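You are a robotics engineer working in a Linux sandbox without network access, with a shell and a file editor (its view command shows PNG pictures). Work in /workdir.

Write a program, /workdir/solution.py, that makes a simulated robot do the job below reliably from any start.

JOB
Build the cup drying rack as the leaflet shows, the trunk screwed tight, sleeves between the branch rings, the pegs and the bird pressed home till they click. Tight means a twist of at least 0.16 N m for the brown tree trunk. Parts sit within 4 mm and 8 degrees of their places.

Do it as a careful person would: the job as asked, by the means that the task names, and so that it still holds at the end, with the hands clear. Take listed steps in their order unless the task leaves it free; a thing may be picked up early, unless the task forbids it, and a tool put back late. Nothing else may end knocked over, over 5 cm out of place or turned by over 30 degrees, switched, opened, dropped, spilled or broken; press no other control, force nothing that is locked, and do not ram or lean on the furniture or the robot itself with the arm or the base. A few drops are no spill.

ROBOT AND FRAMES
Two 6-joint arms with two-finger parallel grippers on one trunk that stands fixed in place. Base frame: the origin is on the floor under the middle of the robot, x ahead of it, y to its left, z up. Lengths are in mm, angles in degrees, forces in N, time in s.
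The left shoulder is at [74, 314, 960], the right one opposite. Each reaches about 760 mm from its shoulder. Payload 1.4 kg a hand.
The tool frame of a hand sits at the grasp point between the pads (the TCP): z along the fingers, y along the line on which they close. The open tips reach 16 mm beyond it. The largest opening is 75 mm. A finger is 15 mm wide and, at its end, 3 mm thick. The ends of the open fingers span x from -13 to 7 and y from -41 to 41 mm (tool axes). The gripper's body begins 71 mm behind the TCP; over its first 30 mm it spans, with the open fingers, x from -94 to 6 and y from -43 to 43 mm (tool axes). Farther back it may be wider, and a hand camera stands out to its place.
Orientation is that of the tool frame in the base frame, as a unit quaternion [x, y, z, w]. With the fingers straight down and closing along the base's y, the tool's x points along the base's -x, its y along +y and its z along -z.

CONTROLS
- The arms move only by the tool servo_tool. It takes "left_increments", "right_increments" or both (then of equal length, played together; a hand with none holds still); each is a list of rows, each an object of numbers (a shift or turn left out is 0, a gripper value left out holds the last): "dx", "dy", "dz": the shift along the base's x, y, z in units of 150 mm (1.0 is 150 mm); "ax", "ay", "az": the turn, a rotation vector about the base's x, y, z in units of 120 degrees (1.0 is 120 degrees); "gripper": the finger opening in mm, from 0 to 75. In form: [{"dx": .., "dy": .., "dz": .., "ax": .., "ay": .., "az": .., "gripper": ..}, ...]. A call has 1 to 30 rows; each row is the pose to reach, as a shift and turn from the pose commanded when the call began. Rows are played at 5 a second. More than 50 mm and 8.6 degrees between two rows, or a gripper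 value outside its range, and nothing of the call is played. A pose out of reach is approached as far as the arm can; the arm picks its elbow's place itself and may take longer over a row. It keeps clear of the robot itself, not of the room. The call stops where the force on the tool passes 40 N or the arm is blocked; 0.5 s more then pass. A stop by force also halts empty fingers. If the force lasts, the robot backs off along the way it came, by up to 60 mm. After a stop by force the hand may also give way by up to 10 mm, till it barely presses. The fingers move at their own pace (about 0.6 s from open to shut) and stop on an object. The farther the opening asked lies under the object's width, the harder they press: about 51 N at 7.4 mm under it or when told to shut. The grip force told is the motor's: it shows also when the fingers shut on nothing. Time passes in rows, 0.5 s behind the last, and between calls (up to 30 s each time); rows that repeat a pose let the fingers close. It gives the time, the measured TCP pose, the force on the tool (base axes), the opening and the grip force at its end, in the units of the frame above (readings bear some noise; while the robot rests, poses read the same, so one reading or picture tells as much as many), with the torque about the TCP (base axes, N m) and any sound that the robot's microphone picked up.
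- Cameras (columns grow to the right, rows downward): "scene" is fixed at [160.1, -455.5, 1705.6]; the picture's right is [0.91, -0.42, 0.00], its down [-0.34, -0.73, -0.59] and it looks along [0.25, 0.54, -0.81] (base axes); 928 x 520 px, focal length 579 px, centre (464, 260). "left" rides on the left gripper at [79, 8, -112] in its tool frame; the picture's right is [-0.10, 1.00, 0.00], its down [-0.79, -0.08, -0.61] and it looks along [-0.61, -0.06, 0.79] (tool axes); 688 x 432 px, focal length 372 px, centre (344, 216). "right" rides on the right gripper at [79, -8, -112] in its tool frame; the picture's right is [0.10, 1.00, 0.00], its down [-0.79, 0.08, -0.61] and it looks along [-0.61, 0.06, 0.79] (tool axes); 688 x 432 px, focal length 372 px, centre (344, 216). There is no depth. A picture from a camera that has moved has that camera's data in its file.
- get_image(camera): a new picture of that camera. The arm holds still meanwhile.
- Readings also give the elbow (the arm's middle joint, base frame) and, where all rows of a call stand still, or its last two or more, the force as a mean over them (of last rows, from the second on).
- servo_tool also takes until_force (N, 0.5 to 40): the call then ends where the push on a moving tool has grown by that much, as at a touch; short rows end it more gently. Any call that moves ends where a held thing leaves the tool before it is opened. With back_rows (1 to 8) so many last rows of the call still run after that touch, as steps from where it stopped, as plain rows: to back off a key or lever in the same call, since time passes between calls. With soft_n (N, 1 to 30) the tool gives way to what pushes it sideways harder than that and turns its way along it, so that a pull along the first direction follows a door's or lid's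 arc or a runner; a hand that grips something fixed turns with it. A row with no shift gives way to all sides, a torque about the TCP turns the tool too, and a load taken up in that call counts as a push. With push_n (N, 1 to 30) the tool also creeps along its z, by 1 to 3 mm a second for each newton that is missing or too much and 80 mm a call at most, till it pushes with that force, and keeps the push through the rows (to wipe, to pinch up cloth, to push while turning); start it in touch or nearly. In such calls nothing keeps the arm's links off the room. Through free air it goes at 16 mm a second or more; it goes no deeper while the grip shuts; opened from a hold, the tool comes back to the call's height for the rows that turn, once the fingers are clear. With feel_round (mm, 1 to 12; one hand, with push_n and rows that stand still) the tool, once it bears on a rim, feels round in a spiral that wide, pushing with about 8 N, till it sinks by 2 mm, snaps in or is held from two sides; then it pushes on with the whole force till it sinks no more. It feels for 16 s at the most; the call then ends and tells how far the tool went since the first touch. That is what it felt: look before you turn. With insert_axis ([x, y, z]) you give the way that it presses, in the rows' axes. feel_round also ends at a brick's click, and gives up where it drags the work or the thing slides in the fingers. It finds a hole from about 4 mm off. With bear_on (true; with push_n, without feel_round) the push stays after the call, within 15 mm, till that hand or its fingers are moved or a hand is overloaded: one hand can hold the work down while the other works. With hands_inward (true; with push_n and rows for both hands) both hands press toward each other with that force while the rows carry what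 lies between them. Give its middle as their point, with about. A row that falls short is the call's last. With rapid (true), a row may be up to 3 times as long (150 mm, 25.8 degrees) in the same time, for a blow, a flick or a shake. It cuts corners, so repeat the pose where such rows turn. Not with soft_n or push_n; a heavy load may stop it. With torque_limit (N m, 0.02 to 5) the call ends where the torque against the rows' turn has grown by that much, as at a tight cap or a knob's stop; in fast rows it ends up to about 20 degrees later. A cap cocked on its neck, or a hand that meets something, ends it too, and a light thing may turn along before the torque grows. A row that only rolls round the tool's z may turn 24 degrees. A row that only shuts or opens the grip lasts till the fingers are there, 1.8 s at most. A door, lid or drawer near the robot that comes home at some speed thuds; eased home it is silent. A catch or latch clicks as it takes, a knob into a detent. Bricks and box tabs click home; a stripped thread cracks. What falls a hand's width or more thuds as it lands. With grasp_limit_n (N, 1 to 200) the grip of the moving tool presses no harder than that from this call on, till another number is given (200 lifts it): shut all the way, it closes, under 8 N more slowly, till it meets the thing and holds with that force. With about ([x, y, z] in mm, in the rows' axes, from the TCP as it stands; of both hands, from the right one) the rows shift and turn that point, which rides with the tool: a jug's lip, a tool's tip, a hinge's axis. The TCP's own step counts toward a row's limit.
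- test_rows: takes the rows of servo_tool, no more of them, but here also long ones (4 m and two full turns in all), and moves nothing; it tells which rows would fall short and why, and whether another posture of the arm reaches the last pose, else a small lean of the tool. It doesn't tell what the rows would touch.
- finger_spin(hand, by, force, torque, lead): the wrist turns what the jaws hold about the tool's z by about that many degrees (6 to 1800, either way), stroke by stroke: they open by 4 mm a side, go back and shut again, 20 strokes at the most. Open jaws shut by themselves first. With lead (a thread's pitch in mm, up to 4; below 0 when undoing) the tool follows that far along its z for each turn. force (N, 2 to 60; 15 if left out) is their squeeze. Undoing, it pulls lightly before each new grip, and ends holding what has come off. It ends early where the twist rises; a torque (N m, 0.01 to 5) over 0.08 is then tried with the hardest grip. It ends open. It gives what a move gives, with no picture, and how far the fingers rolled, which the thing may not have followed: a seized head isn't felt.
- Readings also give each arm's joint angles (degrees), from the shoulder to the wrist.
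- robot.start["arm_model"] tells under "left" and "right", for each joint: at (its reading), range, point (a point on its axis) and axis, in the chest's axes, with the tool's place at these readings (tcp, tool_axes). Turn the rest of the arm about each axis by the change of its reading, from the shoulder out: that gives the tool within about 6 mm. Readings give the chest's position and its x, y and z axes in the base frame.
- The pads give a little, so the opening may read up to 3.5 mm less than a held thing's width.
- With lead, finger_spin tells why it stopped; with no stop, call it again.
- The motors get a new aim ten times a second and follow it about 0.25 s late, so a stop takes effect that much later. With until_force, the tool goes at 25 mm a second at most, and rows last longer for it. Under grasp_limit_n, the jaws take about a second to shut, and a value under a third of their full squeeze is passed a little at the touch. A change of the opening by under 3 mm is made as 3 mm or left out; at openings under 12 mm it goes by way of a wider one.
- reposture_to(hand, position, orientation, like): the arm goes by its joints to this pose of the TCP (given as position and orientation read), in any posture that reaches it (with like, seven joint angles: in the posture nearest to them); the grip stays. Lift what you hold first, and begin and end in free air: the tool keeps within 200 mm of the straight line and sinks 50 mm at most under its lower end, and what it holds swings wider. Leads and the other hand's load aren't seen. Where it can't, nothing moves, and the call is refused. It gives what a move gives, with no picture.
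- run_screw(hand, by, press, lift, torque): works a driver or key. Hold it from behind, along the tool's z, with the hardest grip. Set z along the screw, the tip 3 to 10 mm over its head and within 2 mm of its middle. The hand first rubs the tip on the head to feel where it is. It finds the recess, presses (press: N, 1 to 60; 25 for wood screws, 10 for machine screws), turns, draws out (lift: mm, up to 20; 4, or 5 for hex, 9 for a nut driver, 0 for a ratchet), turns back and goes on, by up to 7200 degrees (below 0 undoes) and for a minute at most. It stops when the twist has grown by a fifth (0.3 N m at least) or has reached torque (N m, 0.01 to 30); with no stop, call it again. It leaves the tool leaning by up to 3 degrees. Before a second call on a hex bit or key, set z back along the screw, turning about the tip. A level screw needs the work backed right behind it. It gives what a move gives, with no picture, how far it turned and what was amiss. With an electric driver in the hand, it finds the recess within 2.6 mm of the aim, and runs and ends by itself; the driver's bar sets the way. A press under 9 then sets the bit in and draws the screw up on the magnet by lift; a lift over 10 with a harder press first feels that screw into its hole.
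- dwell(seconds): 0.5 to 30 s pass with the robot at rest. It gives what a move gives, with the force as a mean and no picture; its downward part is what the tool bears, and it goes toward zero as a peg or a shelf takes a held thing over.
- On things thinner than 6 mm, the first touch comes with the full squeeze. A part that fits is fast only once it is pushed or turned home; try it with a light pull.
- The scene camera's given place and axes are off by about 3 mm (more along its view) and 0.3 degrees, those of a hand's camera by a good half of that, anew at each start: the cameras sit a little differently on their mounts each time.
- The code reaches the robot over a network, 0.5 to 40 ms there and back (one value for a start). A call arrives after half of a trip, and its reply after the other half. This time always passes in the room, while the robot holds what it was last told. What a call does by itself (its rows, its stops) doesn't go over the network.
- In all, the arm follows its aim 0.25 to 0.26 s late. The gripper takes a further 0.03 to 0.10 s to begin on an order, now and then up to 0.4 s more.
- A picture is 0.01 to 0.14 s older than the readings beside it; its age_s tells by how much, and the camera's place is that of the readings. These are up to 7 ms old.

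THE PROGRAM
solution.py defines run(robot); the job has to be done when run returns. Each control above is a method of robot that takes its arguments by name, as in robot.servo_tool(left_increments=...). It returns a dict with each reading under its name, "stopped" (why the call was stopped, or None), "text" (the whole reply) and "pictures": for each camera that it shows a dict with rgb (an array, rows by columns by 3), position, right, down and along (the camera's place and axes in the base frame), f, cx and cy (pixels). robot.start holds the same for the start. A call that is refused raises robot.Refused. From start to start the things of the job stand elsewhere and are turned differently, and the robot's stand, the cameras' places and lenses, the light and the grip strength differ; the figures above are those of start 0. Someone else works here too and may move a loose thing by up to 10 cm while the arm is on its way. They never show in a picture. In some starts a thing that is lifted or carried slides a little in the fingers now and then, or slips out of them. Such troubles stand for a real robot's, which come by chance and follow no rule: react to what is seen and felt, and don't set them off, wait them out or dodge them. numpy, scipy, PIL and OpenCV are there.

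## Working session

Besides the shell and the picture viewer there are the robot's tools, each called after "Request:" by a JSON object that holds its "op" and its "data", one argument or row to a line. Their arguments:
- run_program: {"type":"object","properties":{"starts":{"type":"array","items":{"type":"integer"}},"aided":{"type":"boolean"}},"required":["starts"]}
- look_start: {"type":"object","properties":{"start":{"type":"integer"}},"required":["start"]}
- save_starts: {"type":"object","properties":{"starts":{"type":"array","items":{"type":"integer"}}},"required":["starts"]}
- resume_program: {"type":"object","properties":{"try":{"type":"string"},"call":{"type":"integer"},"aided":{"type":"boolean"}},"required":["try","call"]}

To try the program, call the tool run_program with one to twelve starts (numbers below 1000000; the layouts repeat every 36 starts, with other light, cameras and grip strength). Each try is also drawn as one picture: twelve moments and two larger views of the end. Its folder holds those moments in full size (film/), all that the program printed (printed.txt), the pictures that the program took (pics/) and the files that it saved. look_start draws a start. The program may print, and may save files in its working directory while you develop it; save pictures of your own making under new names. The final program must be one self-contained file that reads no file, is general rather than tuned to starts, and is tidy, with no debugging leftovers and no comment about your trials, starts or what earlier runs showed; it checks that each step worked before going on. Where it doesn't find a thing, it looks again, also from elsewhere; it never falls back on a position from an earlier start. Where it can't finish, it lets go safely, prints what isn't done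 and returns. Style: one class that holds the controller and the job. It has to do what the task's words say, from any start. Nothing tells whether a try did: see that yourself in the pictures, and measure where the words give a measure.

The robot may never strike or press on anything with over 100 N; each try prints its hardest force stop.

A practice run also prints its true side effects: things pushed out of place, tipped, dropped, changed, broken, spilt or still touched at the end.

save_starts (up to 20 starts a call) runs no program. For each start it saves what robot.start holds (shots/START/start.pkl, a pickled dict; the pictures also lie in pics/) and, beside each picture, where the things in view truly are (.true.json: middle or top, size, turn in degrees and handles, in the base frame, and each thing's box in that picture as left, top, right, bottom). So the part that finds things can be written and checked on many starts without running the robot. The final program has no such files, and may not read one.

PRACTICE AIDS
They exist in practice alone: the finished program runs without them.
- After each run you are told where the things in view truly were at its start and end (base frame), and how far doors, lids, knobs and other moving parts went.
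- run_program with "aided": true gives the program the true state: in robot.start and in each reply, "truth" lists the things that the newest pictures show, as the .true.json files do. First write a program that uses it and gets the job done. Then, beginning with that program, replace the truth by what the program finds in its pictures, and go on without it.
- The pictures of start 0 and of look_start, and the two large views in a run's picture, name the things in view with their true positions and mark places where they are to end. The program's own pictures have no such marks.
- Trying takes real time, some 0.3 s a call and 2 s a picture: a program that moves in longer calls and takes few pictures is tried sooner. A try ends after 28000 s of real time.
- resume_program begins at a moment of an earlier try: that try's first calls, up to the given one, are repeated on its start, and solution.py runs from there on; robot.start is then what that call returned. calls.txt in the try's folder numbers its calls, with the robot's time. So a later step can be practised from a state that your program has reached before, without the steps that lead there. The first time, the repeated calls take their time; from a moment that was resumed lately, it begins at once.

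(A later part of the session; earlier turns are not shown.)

Request:
{"op": "run_program", "data": {
  "starts": [2012,2013,2014,2015,2016,2017,2018,2019,2020,2021,2022,2023]
}}

```text
start 2012: the program ran to its end; ended at 1424 s after 852 calls; force stops 0; side effects: none; picture: runs/076_start2012/film.png
truly, at the start (base frame, mm): green rack base middle [475.0, 98.0, 763.0], turned 168.0 degrees; white plate hoop middle [406.0, 460.0, 784.0], turned -90.0 degrees; white plate hoop middle [406.0, 420.0, 784.0], turned -90.0 degrees; white plate hoop middle [406.0, 380.0, 784.0], turned -90.0 degrees; white plate hoop middle [406.0, 340.0, 784.0], turned -90.0 degrees; blue spoon holder middle [345.0, -78.0, 775.0], turned 90.0 degrees; large green branch ring middle [540.0, -93.0, 762.0], turned 90.0 degrees; brown trunk sleeve middle [410.0, -201.0, 759.0], turned -92.0 degrees; medium orange branch ring middle [438.0, -88.0, 762.0], turned 90.0 degrees; brown trunk sleeve middle [392.0, -238.0, 759.0], turned 90.0 degrees; small pink branch ring middle [470.0, -190.0, 762.0], turned 57.0 degrees; short yellow peg middle [526.0, 475.0, 780.0], turned 90.0 degrees; short yellow peg middle [526.0, 425.0, 780.0], turned 90.0 degrees; short yellow peg middle [526.0, 375.0, 780.0], turned 90.0 degrees; short yellow peg middle [526.0, 325.0, 780.0], turned 90.0 degrees; tall teal peg middle [576.0, 475.0, 803.0], turned 90.0 degrees
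truly, at the end (base frame, mm): green rack base middle [385.0, 133.0, 763.0], turned 61.0 degrees; white plate hoop middle [331.0, 35.0, 788.0], turned -119.0 degrees; white plate hoop middle [344.0, 58.0, 788.0], turned -119.0 degrees; white plate hoop middle [357.0, 83.0, 788.0], turned -119.0 degrees; white plate hoop middle [371.0, 106.0, 788.0], turned -119.0 degrees; blue spoon holder middle [434.0, 122.0, 779.0], turned 104.0 degrees; large green branch ring middle [360.0, 163.0, 858.0], turned 151.0 degrees; brown trunk sleeve middle [361.0, 163.0, 869.0], turned -64.0 degrees; medium orange branch ring middle [360.0, 163.0, 892.0], turned 153.0 degrees; brown trunk sleeve middle [360.0, 162.0, 903.0], turned 154.0 degrees; short yellow peg middle [436.0, 185.0, 785.0], turned 61.0 degrees; short yellow peg middle [471.0, 166.0, 784.0], turned 60.0 degrees; tall teal peg middle [491.0, 203.0, 807.0], turned 71.0 degrees; brown tree trunk middle [360.0, 162.0, 852.0], turned 136.0 degrees; red bird middle [362.0, 166.0, 946.0], turned 64.0 degrees; purple tray middle [471.0, 402.0, 753.0], turned -90.0 degrees
The rack is built.

start 2013: the program ran to its end; ended at 1444 s after 871 calls; force stops 0; side effects: none; picture: runs/076_start2013/film.png
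truly, at the start (base frame, mm): green rack base middle [317.0, -76.0, 763.0], turned -74.0 degrees; white plate hoop middle [306.0, 260.0, 784.0], turned -90.0 degrees; white plate hoop middle [306.0, 220.0, 784.0], turned -90.0 degrees; white plate hoop middle [306.0, 180.0, 784.0], turned -90.0 degrees; white plate hoop middle [306.0, 140.0, 784.0], turned -90.0 degrees; blue spoon holder middle [271.0, -303.0, 775.0], turned 93.0 degrees; large green branch ring middle [467.0, -309.0, 762.0], turned 93.0 degrees; brown trunk sleeve middle [324.0, -406.0, 759.0], turned 93.0 degrees; medium orange branch ring middle [365.0, -309.0, 762.0], turned 93.0 degrees; brown trunk sleeve middle [326.0, -461.0, 759.0], turned 93.0 degrees; small pink branch ring middle [395.0, -427.0, 762.0], turned 93.0 degrees; short yellow peg middle [426.0, 275.0, 780.0], turned 90.0 degrees; short yellow peg middle [426.0, 225.0, 780.0], turned 90.0 degrees; short yellow peg middle [426.0, 175.0, 780.0], turned 90.0 degrees; short yellow peg middle [426.0, 125.0, 780.0], turned 90.0 degrees; tall teal peg middle [476.0, 275.0, 803.0], turned 90.0 degrees
truly, at the end (base frame, mm): green rack base middle [352.0, -86.0, 763.0], turned 32.0 degrees; white plate hoop middle [303.0, -116.0, 788.0], turned -148.0 degrees; white plate hoop middle [326.0, -102.0, 788.0], turned -148.0 degrees; white plate hoop middle [280.0, -131.0, 788.0], turned -148.0 degrees; white plate hoop middle [257.0, -144.0, 788.0], turned -148.0 degrees; blue spoon holder middle [388.0, -119.0, 779.0], turned 93.0 degrees; large green branch ring middle [345.0, -48.0, 858.0], turned 122.0 degrees; brown trunk sleeve middle [346.0, -48.0, 869.0], turned 159.0 degrees; medium orange branch ring middle [345.0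, -49.0, 892.0], turned 122.0 degrees; brown trunk sleeve middle [345.0, -48.0, 903.0], turned -161.0 degrees; small pink branch ring middle [345.0, -48.0, 926.0], turned 121.0 degrees; short yellow peg middle [443.0, -100.0, 784.0], turned 52.0 degrees; short yellow peg middle [401.0, -32.0, 784.0], turned 33.0 degrees; short yellow peg middle [422.0, -66.0, 784.0], turned 70.0 degrees; tall teal peg middle [437.0, -10.0, 807.0], turned 56.0 degrees; tall teal peg middle [458.0, -44.0, 807.0], turned 57.0 degrees
The rack is built.

start 2014: the program ran to its end; ended at 1272 s after 761 calls; force stops 0; side effects: none; picture: runs/076_start2014/film.png
truly, at the start (base frame, mm): green rack base middle [355.0, -24.0, 763.0], turned -88.0 degrees; white plate hoop middle [297.0, 318.0, 784.0], turned -93.0 degrees; white plate hoop middle [295.0, 279.0, 784.0], turned -93.0 degrees; white plate hoop middle [293.0, 239.0, 784.0], turned -93.0 degrees; white plate hoop middle [291.0, 199.0, 784.0], turned -93.0 degrees; blue spoon holder middle [271.0, -250.0, 775.0], turned 93.0 degrees; large green branch ring middle [466.0, -255.0, 762.0], turned 93.0 degrees; brown trunk sleeve middle [323.0, -353.0, 759.0], turned 93.0 degrees; medium orange branch ring middle [364.0, -256.0, 762.0], turned 93.0 degrees; brown trunk sleeve middle [326.0, -408.0, 759.0], turned 93.0 degrees; small pink branch ring middle [411.0, -353.0, 762.0], turned 6.0 degrees; short yellow peg middle [417.0, 328.0, 780.0], turned 87.0 degrees; short yellow peg middle [415.0, 278.0, 780.0], turned 87.0 degrees; short yellow peg middle [412.0, 228.0, 780.0], turned 87.0 degrees; short yellow peg middle [410.0, 178.0, 780.0], turned 87.0 degrees; tall teal peg middle [467.0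, 325.0, 803.0], turned 87.0 degrees
truly, at the end (base frame, mm): green rack base middle [363.0, -26.0, 763.0], turned 33.0 degrees; white plate hoop middle [315.0, -58.0, 788.0], turned -147.0 degrees; white plate hoop middle [338.0, -43.0, 788.0], turned -147.0 degrees; white plate hoop middle [293.0, -73.0, 788.0], turned -147.0 degrees; white plate hoop middle [270.0, -87.0, 788.0], turned -147.0 degrees; blue spoon holder middle [401.0, -59.0, 779.0], turned 100.0 degrees; large green branch ring middle [356.0, 12.0, 858.0], turned 123.0 degrees; brown trunk sleeve middle [356.0, 11.0, 869.0], turned 154.0 degrees; medium orange branch ring middle [356.0, 11.0, 892.0], turned 124.0 degrees; brown trunk sleeve middle [356.0, 11.0, 903.0], turned -159.0 degrees; small pink branch ring middle [356.0, 11.0, 926.0], turned 34.0 degrees; short yellow peg middle [455.0, -38.0, 784.0], turned 37.0 degrees; short yellow peg middle [433.0, -5.0, 784.0], turned 52.0 degrees; short yellow peg middle [411.0, 29.0, 784.0], turned 27.0 degrees; tall teal peg middle [446.0, 52.0, 807.0], turned 42.0 degrees; tall teal peg middle [468.0, 19.0, 807.0], turned 56.0 degrees
The rack is built.

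start 2015: the program ran to its end; ended at 1308 s after 769 calls; force stops 0; side effects: none; picture: runs/076_start2015/film.png
truly, at the start (base frame, mm): green rack base middle [369.0, 56.0, 763.0], turned -89.0 degrees; white plate hoop middle [368.0, 434.0, 784.0], turned -97.0 degrees; white plate hoop middle [363.0, 394.0, 784.0], turned -97.0 degrees; white plate hoop middle [358.0, 354.0, 784.0], turned -97.0 degrees; white plate hoop middle [354.0, 314.0, 784.0], turned -97.0 degrees; blue spoon holder middle [316.0, -145.0, 775.0], turned 90.0 degrees; large green branch ring middle [511.0, -160.0, 762.0], turned 90.0 degrees; brown trunk sleeve middle [363.0, -250.0, 759.0], turned 90.0 degrees; medium orange branch ring middle [409.0, -155.0, 762.0], turned 90.0 degrees; brown trunk sleeve middle [363.0, -305.0, 759.0], turned 90.0 degrees; small pink branch ring middle [433.0, -275.0, 762.0], turned 90.0 degrees; short yellow peg middle [489.0, 434.0, 780.0], turned 83.0 degrees; short yellow peg middle [483.0, 384.0, 780.0], turned 83.0 degrees; short yellow peg middle [477.0, 335.0, 780.0], turned 83.0 degrees; short yellow peg middle [471.0, 285.0, 780.0], turned 83.0 degrees; tall teal peg middle [539.0, 428.0, 803.0], turned 83.0 degrees
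truly, at the end (base frame, mm): green rack base middle [397.0, 75.0, 763.0], turned 46.0 degrees; white plate hoop middle [318.0, -5.0, 788.0], turned -135.0 degrees; white plate hoop middle [337.0, 14.0, 788.0], turned -134.0 degrees; white plate hoop middle [356.0, 33.0, 788.0], turned -134.0 degrees; white plate hoop middle [375.0, 52.0, 788.0], turned -135.0 degrees; blue spoon holder middle [440.0, 50.0, 779.0], turned 102.0 degrees; large green branch ring middle [381.0, 110.0, 858.0], turned 136.0 degrees; brown trunk sleeve middle [381.0, 110.0, 869.0], turned 133.0 degrees; medium orange branch ring middle [381.0, 110.0, 892.0], turned 136.0 degrees; brown trunk sleeve middle [381.0, 110.0, 903.0], turned 142.0 degrees; small pink branch ring middle [381.0, 110.0, 926.0], turned 136.0 degrees; short yellow peg middle [460.0, 111.0, 784.0], turned 60.0 degrees; short yellow peg middle [489.0, 83.0, 784.0], turned 50.0 degrees; short yellow peg middle [431.0, 139.0, 784.0], turned 24.0 degrees; tall teal peg middle [432.0, 197.0, 807.0], turned 52.0 degrees; tall teal peg middle [461.0, 169.0, 807.0], turned 50.0 degrees
The rack is built.

start 2016: the program ran to its end; ended at 1433 s after 821 calls; force stops 0; side effects: none; picture: runs/076_start2016/film.png
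truly, at the start (base frame, mm): green rack base middle [470.0, 69.0, 763.0], turned 145.0 degrees; white plate hoop middle [399.0, 407.0, 784.0], turned -91.0 degrees; white plate hoop middle [399.0, 367.0, 784.0], turned -91.0 degrees; white plate hoop middle [398.0, 327.0, 784.0], turned -91.0 degrees; white plate hoop middle [398.0, 287.0, 784.0], turned -91.0 degrees; blue spoon holder middle [379.0, -145.0, 775.0], turned 91.0 degrees; large green branch ring middle [574.0, -155.0, 762.0], turned 91.0 degrees; brown trunk sleeve middle [428.0, -249.0, 759.0], turned 91.0 degrees; medium orange branch ring middle [472.0, -153.0, 762.0], turned 91.0 degrees; brown trunk sleeve middle [429.0, -304.0, 759.0], turned 91.0 degrees; small pink branch ring middle [499.0, -272.0, 762.0], turned 91.0 degrees; short yellow peg middle [519.0, 421.0, 780.0], turned 89.0 degrees; short yellow peg middle [519.0, 371.0, 780.0], turned 89.0 degrees; short yellow peg middle [518.0, 321.0, 780.0], turned 89.0 degrees; short yellow peg middle [518.0, 271.0, 780.0], turned 89.0 degrees; tall teal peg middle [569.0, 420.0, 803.0], turned 89.0 degrees
truly, at the end (base frame, mm): green rack base middle [453.0, 70.0, 763.0], turned 53.0 degrees; white plate hoop middle [385.0, -19.0, 788.0], turned -127.0 degrees; white plate hoop middle [401.0, 2.0, 788.0], turned -127.0 degrees; white plate hoop middle [417.0, 24.0, 788.0], turned -127.0 degrees; white plate hoop middle [434.0, 46.0, 788.0], turned -128.0 degrees; blue spoon holder middle [498.0, 52.0, 779.0], turned 105.0 degrees; large green branch ring middle [433.0, 103.0, 858.0], turned 143.0 degrees; brown trunk sleeve middle [433.0, 103.0, 869.0], turned 129.0 degrees; medium orange branch ring middle [433.0, 103.0, 892.0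], turned 142.0 degrees; brown trunk sleeve middle [433.0, 103.0, 903.0], turned 144.0 degrees; small pink branch ring middle [433.0, 103.0, 926.0], turned 143.0 degrees; short yellow peg middle [479.0, 138.0, 784.0], turned 26.0 degrees; short yellow peg middle [448.0, 162.0, 784.0], turned 62.0 degrees; short yellow peg middle [543.0, 89.0, 784.0], turned 62.0 degrees; short yellow peg middle [511.0, 113.0, 784.0], turned 68.0 degrees; tall teal peg middle [568.0, 123.0, 807.0], turned 57.0 degrees
The rack is built.

start 2017: the program ran to its end; ended at 1375 s after 834 calls; force stops 0; side effects: none; picture: runs/076_start2017/film.png
truly, at the start (base frame, mm): green rack base middle [507.0, -26.0, 763.0], turned -96.0 degrees; white plate hoop middle [406.0, 327.0, 784.0], turned -94.0 degrees; white plate hoop middle [403.0, 287.0, 784.0], turned -94.0 degrees; white plate hoop middle [401.0, 247.0, 784.0], turned -94.0 degrees; white plate hoop middle [398.0, 207.0, 784.0], turned -94.0 degrees; blue spoon holder middle [352.0, -236.0, 775.0], turned 88.0 degrees; large green branch ring middle [546.0, -259.0, 762.0], turned 88.0 degrees; brown trunk sleeve middle [395.0, -343.0, 759.0], turned 88.0 degrees; medium orange branch ring middle [445.0, -250.0, 762.0], turned 88.0 degrees; brown trunk sleeve middle [392.0, -398.0, 759.0], turned 88.0 degrees; small pink branch ring middle [464.0, -371.0, 762.0], turned 88.0 degrees; short yellow peg middle [527.0, 333.0, 780.0], turned 86.0 degrees; short yellow peg middle [524.0, 283.0, 780.0], turned 86.0 degrees; short yellow peg middle [520.0, 233.0, 780.0], turned 86.0 degrees; short yellow peg middle [516.0, 184.0, 780.0], turned 86.0 degrees; tall teal peg middle [577.0, 330.0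, 803.0], turned 86.0 degrees
truly, at the end (base frame, mm): green rack base middle [410.0, -21.0, 763.0], turned 42.0 degrees; white plate hoop middle [327.0, -95.0, 788.0], turned -138.0 degrees; white plate hoop middle [367.0, -59.0, 788.0], turned -138.0 degrees; white plate hoop middle [387.0, -41.0, 788.0], turned -138.0 degrees; white plate hoop middle [346.0, -77.0, 788.0], turned -138.0 degrees; blue spoon holder middle [452.0, -47.0, 779.0], turned 106.0 degrees; large green branch ring middle [397.0, 16.0, 858.0], turned 132.0 degrees; medium orange branch ring middle [396.0, 15.0, 892.0], turned 131.0 degrees; small pink branch ring middle [397.0, 15.0, 926.0], turned 131.0 degrees; short yellow peg middle [502.0, -19.0, 784.0], turned 54.0 degrees; short yellow peg middle [475.0, 11.0, 784.0], turned 60.0 degrees; tall teal peg middle [507.0, 39.0, 807.0], turned 53.0 degrees; tall teal peg middle [533.0, 9.0, 807.0], turned 53.0 degrees; tall teal peg middle [480.0, 69.0, 807.0], turned 59.0 degrees; tall teal peg middle [454.0, 99.0, 807.0], turned 65.0 degrees; brown tree trunk middle [396.0, 16.0, 852.0], turned 142.0 degrees
The rack is built.

start 2018: the program ran to its end; ended at 1474 s after 871 calls; force stops 0; side effects: none; picture: runs/076_start2018/film.png
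truly, at the start (base frame, mm): green rack base middle [440.0, -49.0, 763.0], turned -179.0 degrees; white plate hoop middle [406.0, 260.0, 784.0], turned -90.0 degrees; white plate hoop middle [406.0, 220.0, 784.0], turned -90.0 degrees; white plate hoop middle [406.0, 180.0, 784.0], turned -90.0 degrees; white plate hoop middle [406.0, 140.0, 784.0], turned -90.0 degrees; blue spoon holder middle [342.0, -283.0, 775.0], turned 89.0 degrees; large green branch ring middle [537.0, -301.0, 762.0], turned 89.0 degrees; brown trunk sleeve middle [374.0, -380.0, 759.0], turned -86.0 degrees; medium orange branch ring middle [435.0, -294.0, 762.0], turned 89.0 degrees; brown trunk sleeve middle [386.0, -444.0, 759.0], turned 89.0 degrees; small pink branch ring middle [462.0, -404.0, 762.0], turned -176.0 degrees; short yellow peg middle [526.0, 275.0, 780.0], turned 90.0 degrees; short yellow peg middle [526.0, 225.0, 780.0], turned 90.0 degrees; short yellow peg middle [526.0, 175.0, 780.0], turned 90.0 degrees; short yellow peg middle [526.0, 125.0, 780.0], turned 90.0 degrees; tall teal peg middle [576.0, 275.0, 803.0], turned 90.0 degrees
truly, at the end (base frame, mm): green rack base middle [352.0, -92.0, 763.0], turned 35.0 degrees; white plate hoop middle [327.0, -110.0, 788.0], turned -145.0 degrees; white plate hoop middle [304.0, -126.0, 788.0], turned -145.0 degrees; white plate hoop middle [282.0, -141.0, 788.0], turned -145.0 degrees; white plate hoop middle [260.0, -157.0, 788.0], turned -145.0 degrees; blue spoon holder middle [390.0, -124.0, 779.0], turned 119.0 degrees; large green branch ring middle [343.0, -55.0, 858.0], turned 125.0 degrees; brown trunk sleeve middle [343.0, -55.0, 869.0], turned -34.0 degrees; medium orange branch ring middle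 [343.0, -55.0, 892.0], turned 125.0 degrees; small pink branch ring middle [343.0, -55.0, 926.0], turned -145.0 degrees; short yellow peg middle [375.0, -3.0, 784.0], turned 60.0 degrees; short yellow peg middle [398.0, -36.0, 784.0], turned 39.0 degrees; short yellow peg middle [421.0, -69.0, 784.0], turned 42.0 degrees; short yellow peg middle [443.0, -102.0, 784.0], turned 55.0 degrees; tall teal peg middle [432.0, -12.0, 807.0], turned 59.0 degrees; tall teal peg middle [409.0, 21.0, 807.0], turned 70.0 degrees
The rack is built.

start 2019: the program ran to its end; ended at 1954 s after 1139 calls; force stops 0; side effects: none; picture: runs/076_start2019/film.png
truly, at the start (base frame, mm): green rack base middle [520.0, 72.0, 763.0], turned -149.0 degrees; white plate hoop middle [456.0, 410.0, 784.0], turned -90.0 degrees; white plate hoop middle [456.0, 370.0, 784.0], turned -90.0 degrees; white plate hoop middle [456.0, 330.0, 784.0], turned -90.0 degrees; white plate hoop middle [456.0, 290.0, 784.0], turned -90.0 degrees; blue spoon holder middle [407.0, -132.0, 775.0], turned 89.0 degrees; large green branch ring middle [602.0, -152.0, 762.0], turned 89.0 degrees; brown trunk sleeve middle [452.0, -239.0, 759.0], turned 89.0 degrees; medium orange branch ring middle [500.0, -145.0, 762.0], turned 89.0 degrees; brown trunk sleeve middle [460.0, -312.0, 759.0], turned -88.0 degrees; small pink branch ring middle [521.0, -265.0, 762.0], turned 89.0 degrees; short yellow peg middle [576.0, 425.0, 780.0], turned 90.0 degrees; short yellow peg middle [576.0, 375.0, 780.0], turned 90.0 degrees; short yellow peg middle [576.0, 325.0, 780.0], turned 90.0 degrees; short yellow peg middle [576.0, 275.0, 780.0], turned 90.0 degrees; tall teal peg middle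 [626.0, 425.0, 803.0], turned 90.0 degrees
truly, at the end (base frame, mm): green rack base middle [446.0, 87.0, 763.0], turned 51.0 degrees; white plate hoop middle [376.0, -1.0, 788.0], turned -129.0 degrees; white plate hoop middle [392.0, 21.0, 788.0], turned -128.0 degrees; white plate hoop middle [409.0, 42.0, 788.0], turned -128.0 degrees; white plate hoop middle [426.0, 64.0, 788.0], turned -129.0 degrees; blue spoon holder middle [491.0, 68.0, 779.0], turned 107.0 degrees; large green branch ring middle [426.0, 121.0, 858.0], turned 142.0 degrees; brown trunk sleeve middle [427.0, 121.0, 869.0], turned 125.0 degrees; medium orange branch ring middle [426.0, 120.0, 892.0], turned 141.0 degrees; brown trunk sleeve middle [433.0, -173.0, 760.0], turned 106.0 degrees; small pink branch ring middle [521.0, -265.0, 762.0], turned 89.0 degrees; short yellow peg middle [474.0, 154.0, 784.0], turned 26.0 degrees; short yellow peg middle [536.0, 105.0, 784.0], turned 56.0 degrees; short yellow peg middle [505.0, 130.0, 784.0], turned 70.0 degrees; tall teal peg middle [469.0, 212.0, 807.0], turned 58.0 degrees; tall teal peg middle [500.0, 187.0, 807.0], turned 59.0 degrees
Not done or not sure: no sleeve was found; not put in: sleeve, pink ring, bird

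start 2020: the program ran to its end; ended at 1257 s after 744 calls; force stops 0; side effects: none; picture: runs/076_start2020/film.png
truly, at the start (base frame, mm): green rack base middle [360.0, 2.0, 763.0], turned -2.0 degrees; white plate hoop middle [310.0, 336.0, 784.0], turned -98.0 degrees; white plate hoop middle [304.0, 296.0, 784.0], turned -98.0 degrees; white plate hoop middle [298.0, 257.0, 784.0], turned -98.0 degrees; white plate hoop middle [292.0, 217.0, 784.0], turned -98.0 degrees; blue spoon holder middle [278.0, -214.0, 775.0], turned 80.0 degrees; large green branch ring middle [469.0, -283.0, 762.0], turned 178.0 degrees; brown trunk sleeve middle [306.0, -326.0, 759.0], turned 80.0 degrees; medium orange branch ring middle [368.0, -241.0, 762.0], turned 80.0 degrees; brown trunk sleeve middle [296.0, -380.0, 759.0], turned 80.0 degrees; small pink branch ring middle [370.0, -363.0, 762.0], turned 80.0 degrees; short yellow peg middle [431.0, 333.0, 780.0], turned 82.0 degrees; short yellow peg middle [423.0, 284.0, 780.0], turned 82.0 degrees; short yellow peg middle [416.0, 234.0, 780.0], turned 82.0 degrees; short yellow peg middle [408.0, 185.0, 780.0], turned 82.0 degrees; tall teal peg middle [480.0, 326.0, 803.0], turned 82.0 degrees
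truly, at the end (base frame, mm): green rack base middle [366.0, -18.0, 763.0], turned 39.0 degrees; white plate hoop middle [278.0, -88.0, 788.0], turned -141.0 degrees; white plate hoop middle [342.0, -38.0, 788.0], turned -141.0 degrees; white plate hoop middle [300.0, -71.0, 788.0], turned -141.0 degrees; white plate hoop middle [321.0, -55.0, 788.0], turned -141.0 degrees; blue spoon holder middle [406.0, -48.0, 779.0], turned 97.0 degrees; large green branch ring middle [354.0, 18.0, 858.0], turned -141.0 degrees; brown trunk sleeve middle [354.0, 18.0, 869.0], turned 149.0 degrees; medium orange branch ring middle [354.0, 18.0, 892.0], turned 128.0 degrees; brown trunk sleeve middle [354.0, 18.0, 903.0], turned -173.0 degrees; small pink branch ring middle [354.0, 18.0, 926.0], turned 128.0 degrees; short yellow peg middle [408.0, 41.0, 784.0], turned 9.0 degrees; short yellow peg middle [458.0, -21.0, 784.0], turned 57.0 degrees; short yellow peg middle [433.0, 10.0, 784.0], turned 64.0 degrees; tall teal peg middle [466.0, 36.0, 807.0], turned 34.0 degrees; tall teal peg middle [416.0, 98.0, 807.0], turned 43.0 degrees
The rack is built.

start 2021: the program ran to its end; ended at 1259 s after 760 calls; force stops 0; side effects: none; picture: runs/076_start2021/film.png
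truly, at the start (base frame, mm): green rack base middle [364.0, 64.0, 763.0], turned -160.0 degrees; white plate hoop middle [288.0, 400.0, 784.0], turned -89.0 degrees; white plate hoop middle [288.0, 360.0, 784.0], turned -89.0 degrees; white plate hoop middle [289.0, 320.0, 784.0], turned -89.0 degrees; white plate hoop middle [290.0, 280.0, 784.0], turned -89.0 degrees; blue spoon holder middle [281.0, -131.0, 775.0], turned 88.0 degrees; large green branch ring middle [475.0, -152.0, 762.0], turned 88.0 degrees; brown trunk sleeve middle [324.0, -237.0, 759.0], turned 88.0 degrees; medium orange branch ring middle [373.0, -144.0, 762.0], turned 88.0 degrees; brown trunk sleeve middle [322.0, -292.0, 759.0], turned 88.0 degrees; small pink branch ring middle [393.0, -265.0, 762.0], turned 88.0 degrees; short yellow peg middle [407.0, 417.0, 780.0], turned 91.0 degrees; short yellow peg middle [408.0, 367.0, 780.0], turned 91.0 degrees; short yellow peg middle [409.0, 317.0, 780.0], turned 91.0 degrees; short yellow peg middle [410.0, 267.0, 780.0], turned 91.0 degrees; tall teal peg middle [457.0, 417.0, 803.0], turned 91.0 degrees
truly, at the end (base frame, mm): green rack base middle [406.0, 76.0, 763.0], turned 54.0 degrees; white plate hoop middle [340.0, -14.0, 788.0], turned -125.0 degrees; white plate hoop middle [356.0, 7.0, 788.0], turned -125.0 degrees; white plate hoop middle [388.0, 51.0, 788.0], turned -126.0 degrees; white plate hoop middle [372.0, 29.0, 788.0], turned -126.0 degrees; blue spoon holder middle [452.0, 60.0, 779.0], turned 86.0 degrees; large green branch ring middle [384.0, 109.0, 858.0], turned 144.0 degrees; brown trunk sleeve middle [385.0, 109.0, 869.0], turned 106.0 degrees; medium orange branch ring middle [384.0, 108.0, 892.0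], turned 145.0 degrees; brown trunk sleeve middle [384.0, 108.0, 903.0], turned 83.0 degrees; small pink branch ring middle [385.0, 109.0, 926.0], turned 144.0 degrees; short yellow peg middle [463.0, 122.0, 784.0], turned 54.0 degrees; short yellow peg middle [398.0, 168.0, 784.0], turned 65.0 degrees; short yellow peg middle [495.0, 98.0, 784.0], turned 73.0 degrees; tall teal peg middle [487.0, 156.0, 807.0], turned 59.0 degrees; tall teal peg middle [422.0, 202.0, 807.0], turned 75.0 degrees
The rack is built.

start 2022: the program ran to its end; ended at 1248 s after 743 calls; force stops 0; side effects: none; picture: runs/076_start2022/film.png
truly, at the start (base frame, mm): green rack base middle [418.0, 62.0, 763.0], turned 25.0 degrees; white plate hoop middle [347.0, 398.0, 784.0], turned -89.0 degrees; white plate hoop middle [348.0, 358.0, 784.0], turned -89.0 degrees; white plate hoop middle [348.0, 318.0, 784.0], turned -89.0 degrees; white plate hoop middle [349.0, 278.0, 784.0], turned -89.0 degrees; blue spoon holder middle [305.0, -149.0, 775.0], turned 88.0 degrees; large green branch ring middle [499.0, -170.0, 762.0], turned 88.0 degrees; brown trunk sleeve middle [348.0, -255.0, 759.0], turned 88.0 degrees; medium orange branch ring middle [397.0, -162.0, 762.0], turned 88.0 degrees; brown trunk sleeve middle [361.0, -314.0, 759.0], turned -32.0 degrees; small pink branch ring middle [420.0, -297.0, 762.0], turned -81.0 degrees; short yellow peg middle [467.0, 415.0, 780.0], turned 91.0 degrees; short yellow peg middle [468.0, 365.0, 780.0], turned 91.0 degrees; short yellow peg middle [468.0, 315.0, 780.0], turned 91.0 degrees; short yellow peg middle [469.0, 265.0, 780.0], turned 91.0 degrees; tall teal peg middle [517.0, 415.0, 803.0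], turned 91.0 degrees
truly, at the end (base frame, mm): green rack base middle [398.0, 67.0, 763.0], turned 46.0 degrees; white plate hoop middle [320.0, -14.0, 788.0], turned -134.0 degrees; white plate hoop middle [377.0, 44.0, 788.0], turned -134.0 degrees; white plate hoop middle [339.0, 5.0, 788.0], turned -133.0 degrees; white plate hoop middle [358.0, 25.0, 788.0], turned -134.0 degrees; blue spoon holder middle [441.0, 43.0, 779.0], turned 99.0 degrees; large green branch ring middle [382.0, 102.0, 858.0], turned 136.0 degrees; brown trunk sleeve middle [382.0, 102.0, 869.0], turned 128.0 degrees; medium orange branch ring middle [382.0, 101.0, 892.0], turned 136.0 degrees; brown trunk sleeve middle [382.0, 102.0, 903.0], turned -43.0 degrees; small pink branch ring middle [382.0, 101.0, 926.0], turned -44.0 degrees; short yellow peg middle [403.0, 159.0, 784.0], turned 55.0 degrees; short yellow peg middle [461.0, 103.0, 784.0], turned 55.0 degrees; short yellow peg middle [432.0, 131.0, 784.0], turned 32.0 degrees; short yellow peg middle [490.0, 76.0, 784.0], turned 67.0 degrees; tall teal peg middle [490.0, 134.0, 807.0], turned 51.0 degrees
The rack is built.

start 2023: the program ran to its end; ended at 1373 s after 831 calls; force stops 0; side effects: none; picture: runs/076_start2023/film.png
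truly, at the start (base frame, mm): green rack base middle [409.0, 72.0, 763.0], turned 163.0 degrees; white plate hoop middle [363.0, 413.0, 784.0], turned -89.0 degrees; white plate hoop middle [364.0, 373.0, 784.0], turned -89.0 degrees; white plate hoop middle [364.0, 333.0, 784.0], turned -89.0 degrees; white plate hoop middle [365.0, 293.0, 784.0], turned -89.0 degrees; blue spoon holder middle [323.0, -121.0, 775.0], turned 83.0 degrees; large green branch ring middle [515.0, -158.0, 762.0], turned 83.0 degrees; brown trunk sleeve middle [357.0, -231.0, 759.0], turned 83.0 degrees; medium orange branch ring middle [414.0, -142.0, 762.0], turned 83.0 degrees; brown trunk sleeve middle [329.0, -301.0, 759.0], turned 13.0 degrees; small pink branch ring middle [424.0, -264.0, 762.0], turned 83.0 degrees; short yellow peg middle [483.0, 429.0, 780.0], turned 91.0 degrees; short yellow peg middle [484.0, 379.0, 780.0], turned 91.0 degrees; short yellow peg middle [484.0, 329.0, 780.0], turned 91.0 degrees; short yellow peg middle [485.0, 279.0, 780.0], turned 91.0 degrees; tall teal peg middle [533.0, 430.0, 803.0], turned 91.0 degrees
truly, at the end (base frame, mm): green rack base middle [396.0, 83.0, 763.0], turned 59.0 degrees; white plate hoop middle [338.0, -12.0, 788.0], turned -121.0 degrees; white plate hoop middle [352.0, 11.0, 788.0], turned -121.0 degrees; white plate hoop middle [366.0, 34.0, 788.0], turned -121.0 degrees; white plate hoop middle [381.0, 57.0, 788.0], turned -121.0 degrees; blue spoon holder middle [443.0, 70.0, 779.0], turned 90.0 degrees; large green branch ring middle [373.0, 114.0, 858.0], turned 149.0 degrees; brown trunk sleeve middle [373.0, 113.0, 869.0], turned 128.0 degrees; medium orange branch ring middle [373.0, 113.0, 892.0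], turned 148.0 degrees; brown trunk sleeve middle [373.0, 114.0, 903.0], turned -22.0 degrees; small pink branch ring middle [373.0, 114.0, 926.0], turned 149.0 degrees; short yellow peg middle [484.0, 112.0, 784.0], turned 57.0 degrees; short yellow peg middle [450.0, 133.0, 784.0], turned 56.0 degrees; tall teal peg middle [506.0, 148.0, 807.0], turned 58.0 degrees; tall teal peg middle [472.0, 169.0, 807.0], turned 62.0 degrees; tall teal peg middle [437.0, 189.0, 807.0], turned 66.0 degrees
The rack is built.
```

```bash
cd /workdir; cmp solution.py dev/final_v3.py && echo same; ls runs | tail -15; ls runs/076_start2019; cat runs/076_start2019/printed.txt | tail -20; grep -n -i -E "left the tool|thud|slip" runs/076_start2019/calls.txt | head
```

```text
same
073_start1571
074_start1563
075_start1566
076_start2012
076_start2013
076_start2014
076_start2015
076_start2016
076_start2017
076_start2018
076_start2019
076_start2020
076_start2021
076_start2022
076_start2023
calls.txt
film
film.png
pics
printed.txt
solution.py
Not done or not sure: no sleeve was found; not put in: sleeve, pink ring, bird
```

View /workdir/runs/076_start2019/film.png

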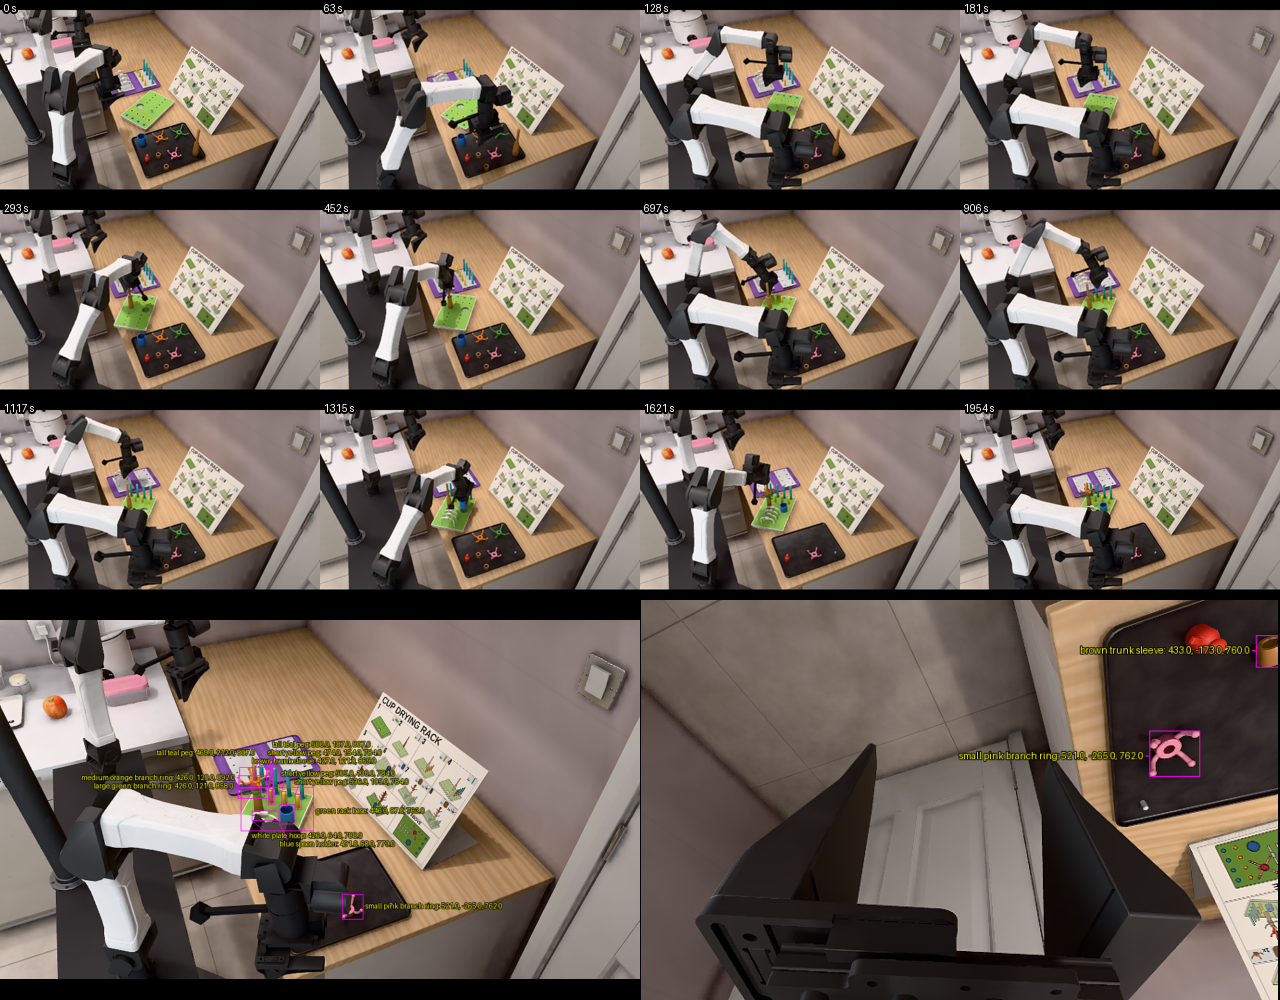

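```bash
cd /workdir/runs/076_start2019; ls pics | grep png | tail -60; tail -80 calls.txt | cut -c1-200
```

```text
719_left.png
724_left.png
726_left.png
730_left.png
736_left.png
739_left.png
743_left.png
748_left.png
753_left.png
755_left.png
758_left.png
764_left.png
766_left.png
770_left.png
775_left.png
780_left.png
782_left.png
786_left.png
794_left.png
796_left.png
800_left.png
810_left.png
815_left.png
817_left.png
820_right.png
827_right.png
830_right.png
834_right.png
836_right.png
843_right.png
848_right.png
850_right.png
857_right.png
859_right.png
863_right.png
869_right.png
875_right.png
879_right.png
887_right.png
889_right.png
893_right.png
900_right.png
906_right.png
909_right.png
915_right.png
917_right.png
921_right.png
932_right.png
939_right.png
941_right.png
947_right.png
949_right.png
953_right.png
960_right.png
965_right.png
970_right.png
983_right.png
988_right.png
995_right.png
997_right.png
1060 1810.6 s servo_tool
1061 1810.7 s get_image
1062 1816.4 s servo_tool
1063 1816.5 s get_image
1064 1819.2 s servo_tool
1065 1819.2 s get_image
1066 1823.1 s servo_tool
1067 1823.2 s get_image
1068 1825.7 s servo_tool
1069 1825.7 s get_image
1070 1828.2 s servo_tool
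1071 1828.2 s get_image
1072 1830.5 s servo_tool
1073 1830.6 s get_image
1074 1832.1 s servo_tool
1075 1833.2 s servo_tool
1076 1835.4 s servo_tool
1077 1836.7 s servo_tool
1078 1836.7 s get_image
1079 1841.0 s servo_tool
1080 1841.0 s get_image
1081 1843.8 s servo_tool
1082 1843.9 s get_image
1083 1847.9 s servo_tool
1084 1848.0 s get_image
1085 1850.5 s servo_tool
1086 1850.6 s get_image
1087 1853.1 s servo_tool
1088 1853.2 s get_image
1089 1855.6 s servo_tool
1090 1855.6 s get_image
1091 1857.2 s servo_tool
1092 1859.3 s servo_tool
1093 1860.6 s servo_tool
1094 1860.7 s get_image
1095 1864.6 s servo_tool
1096 1864.7 s get_image
1097 1870.0 s servo_tool
1098 1870.0 s get_image
1099 1875.4 s servo_tool
1100 1875.5 s get_image
1101 1880.8 s servo_tool
1102 1880.8 s get_image
1103 1888.1 s servo_tool
1104 1888.2 s get_image
1105 1894.4 s servo_tool
1106 1894.5 s get_image
1107 1900.3 s servo_tool
1108 1900.4 s get_image
1109 1906.7 s servo_tool
1110 1906.8 s get_image
1111 1909.6 s servo_tool
1112 1909.6 s get_image
1113 1913.7 s servo_tool
1114 1913.7 s get_image
1115 1916.3 s servo_tool
1116 1916.4 s get_image
1117 1919.0 s servo_tool
1118 1919.0 s get_image
1119 1921.5 s servo_tool
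1120 1921.5 s get_image
1121 1923.2 s servo_tool
1122 1925.3 s servo_tool
1123 1926.7 s servo_tool
1124 1926.7 s get_image
1125 1931.1 s servo_tool
1126 1931.1 s get_image
1127 1933.9 s servo_tool
1128 1933.9 s get_image
1129 1937.9 s servo_tool
1130 1937.9 s get_image
1131 1940.5 s servo_tool
1132 1940.5 s get_image
1133 1943.0 s servo_tool
1134 1943.1 s get_image
1135 1945.3 s servo_tool
1136 1945.4 s get_image
1137 1946.9 s servo_tool
1138 1949.1 s servo_tool
1139 1953.9 s servo_tool
```

```bash
cd /workdir; grep -n "def " solution.py | cut -c1-140
```

```text
16:def shift(x=0.0, y=0.0, z=0.0):
24:def turn(axis, angle):
35:def to_pose(vector):
43:def to_vector(pose):
48:def apply(pose, points):
59:def wrap(angle, period=360.0):
63:def yaw_of(pose):
67:def bearing(way):
71:def lean_of(pose):
75:def upright(pose):
80:def hand_down(yaw, tilt=0.0):
85:def between(first, last, fractions):
103:def forward(hand, joints):
113:def inverse(hand, pose):
131:def joint_room(joints):
136:def within_limits(joints):
142:def jacobian(hand, joints, point=(0.0, 0.0, 0.0)):
150:def measured(hand, reply):
162:def stepped(hand, first, last, length, angle, least=1):
170:def raised(hand, joints, height, pull):
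179:def circle(radius, z=0.0, x=0.0, y=0.0, count=36):
184:def lathe(*profile):
189:def ball(centre, radius, count=140):
197:def wire(points, radius):
201:def box(xs, ys, zs):
205:def rim(radius, z=0.0, x=0.0, y=0.0, count=20):
210:def ledge(first, last, outward, count):
214:def cloud(solids, cell=4.0):
224:def model(colour, solids=(), marks=(), insets=()):
230:def peg_model(colour, length, pin=11.0, pin_r=3.6, collar_r=7.3, collar=2.5, r=5.95, planted=False):
236:def trunk_model(foot_r=14.0, grip=14.0, cone_r=10.6, shoulder=80.0, r=5.8, top=172.0):
241:def ring_model(colour, reach, elbow=0.75, hub_r=14.0, hub=13.5, root_z=6.2, elbow_z=10.1, tip_z=23.7,
250:def tube_model(colour, r, height, hole, chamfer, edge=0.6):
255:def hoop_model(planted=False, r=3.15, bend=18.0, top=62.0, half=6.0, length=11.0, low=54.3, high=70.7, edge=2.7):
265:def bird_model():
272:def posed(shape, pose):
295:def hand_solids(width):
307:def hand_distance(hand, widths, points, roll=0.0):
315:    def beyond(value, low, high):
338:def ramp(value, low, high):
342:def likeness(rgb, colour):
354:def plain_white(view):
360:def make_view(picture, pose):
367:def pixels(view, seen):
372:def project(view, points):
376:def on_level(view, pixel, z):
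383:def paint(view, solids, pose, grow=0):
394:def pick_out(mask, pixel, outside):
401:def outline(view, shape, pose, hidden, most=None):
438:def find_edges(view, flat, normals, reach, colours, keep):
446:    def at(values, distance):
468:def spread(shifts, turns, frame=np.eye(4)):
476:def summed(*doubts):
482:def rarity(normals):
488:def best_guess(slope, offset, weight, range_px, draws):
504:def fit(view, shape, pose, doubt, hidden=None, draws=1500):
547:def proposals(view, shape, rests, wanted, count):
592:def top_down(view, values, z, xs, ys):
599:def best_rectangle(chart, xs, ys, half, yaws):
622:def kind(name, hand, shape, thick, pinch, depth, tilts, *, standing=None, period=5, gap=16.0,
685:def tray_rim(hand):
692:def best_spin(sort, rating):
698:def slanted(grasp, slant):
704:def see_standing(view, sort, pose):
718:def against_white(view, found):
723:def sighting(view, sort, found):
729:def between_flats(lie, doubt):
735:def yield_under(hand, joints, point, force, twist=0.0):
744:    def __init__(self, robot):
763:    def read(self, reply):
769:    def joints(self, hand):
773:    def tool(self, hand):
776:    def holds(self, hand):
779:    def send(self, hand, aims, grip=None, pressing=False):
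801:    def steady(self, hand):
810:    def follow(self, hand, path, pace=25.0, grip=None, free=True, anew=True):
841:    def glide(self, hand, pose, pace=10.0, **options):
847:    def settle(self, hand, pose):
854:    def rise(self, hand, height, pace=10.0):
866:    def fingers(self, hand, width):
870:    def press(self, hand, force, point, drag=0.0):
876:    def ease(self, hand):
885:    def obstacles(self, but=None, rack=True):
893:    def clearance(self, hand, poses, width, points):
907:    def margin(self, hand, poses, width, points, lifts=(0.0,), up=0.0):
917:    def travel(self, hand, pose, grip=None):
927:    def park(self, hand):
934:    def gaps_along(self, hand, poses, width, points):
946:    def route(self, hand, pose, width):
979:    def look(self, hand):
987:    def look_at(self, hand, target, height, aside=0.0):
1004:    def cover(self, view, parts, grow=4):
1011:    def in_front(self, view, pose):
1016:    def floor_under(self, place):
1023:    def search_base(self, view):
1042:    def find_base(self, hand):
1055:    def set_base(self, pose):
1059:    def see_rack(self, view, load=0, play=1.0, stack=False, pressed=False):
1086:    def calibrate(self):
1101:    def look_round(self, hand, aside, tilt, back, height):
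1109:    def solve_offsets(self, sights):
1111:        def misfit(values):
1127:    def survey(self, hand):
1145:    def missing(self, sort):
1149:    def spot(self, view, sort, frame, half):
1156:        def wanted(places):
1177:    def spot_hoops(self, view):
1184:    def register(self, new):
1194:    def forget(self, *parts):
1198:    def search(self, sort, near):
1211:    def work_place(self, turning=False):
1229:    def bring_base(self, near=12.0, aligned=7.0):
1246:    def haul(self, way):
1288:    def rate(self, sort, frame, grasps, widths, points, lifts):
1296:    def rate_stand(self, sort, frame, grasps, but=None):
1300:    def rate_seat(self, step, grasps):
1311:    def plan_grasp(self, part, step):
1327:    def better_place(self, part):
1337:    def plan_detour(self, plan):
1353:    def fetch(self, step):
1373:    def take(self, part, grasp):
1410:    def height_to_clear(self, pose):
1415:    def set_down(self, rest):
1433:    def see_held(self, view):
1473:    def set_depth(self, above):
1483:    def watch(self, entry, play=1.0, pressed=False):
1490:    def landing(self, goal):
1502:    def nudge(self, hand, steps, use):
1511:    def line_up(self, goal, tolerance):
1525:    def approach(self, step):
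1544:    def land(self, goal, aside):
1571:    def sweep(self, start):
1582:    def sinks(self, step):
1608:    def enter(self, step, goal):
1628:    def stand_up(self, force, drag):
1636:    def push_home(self, step, goal):
1650:    def let_go(self, step):
1662:    def free_hoop(self, pose):
1671:    def inspect(self, view, step):
1691:    def check_seat(self, step):
1720:    def holds_round_trunk(self):
1730:    def see_trunk(self):
1746:    def screw_trunk(self):
1752:        def axis():
1755:        def stroke(holds, sink=0.0, **options):
1759:        def safe_holds():
1790:    def put_in(self, step):
1808:    def install(self, index):
1816:    def persist(self, action, *arguments):
1827:    def back_off(self):
1835:    def recover(self, thorough):
1846:    def prepare(self):
1855:    def assemble(self):
1864:    def withdraw(self):
1873:    def report(self):
1882:    def build(self):
1898:def run(robot):
```

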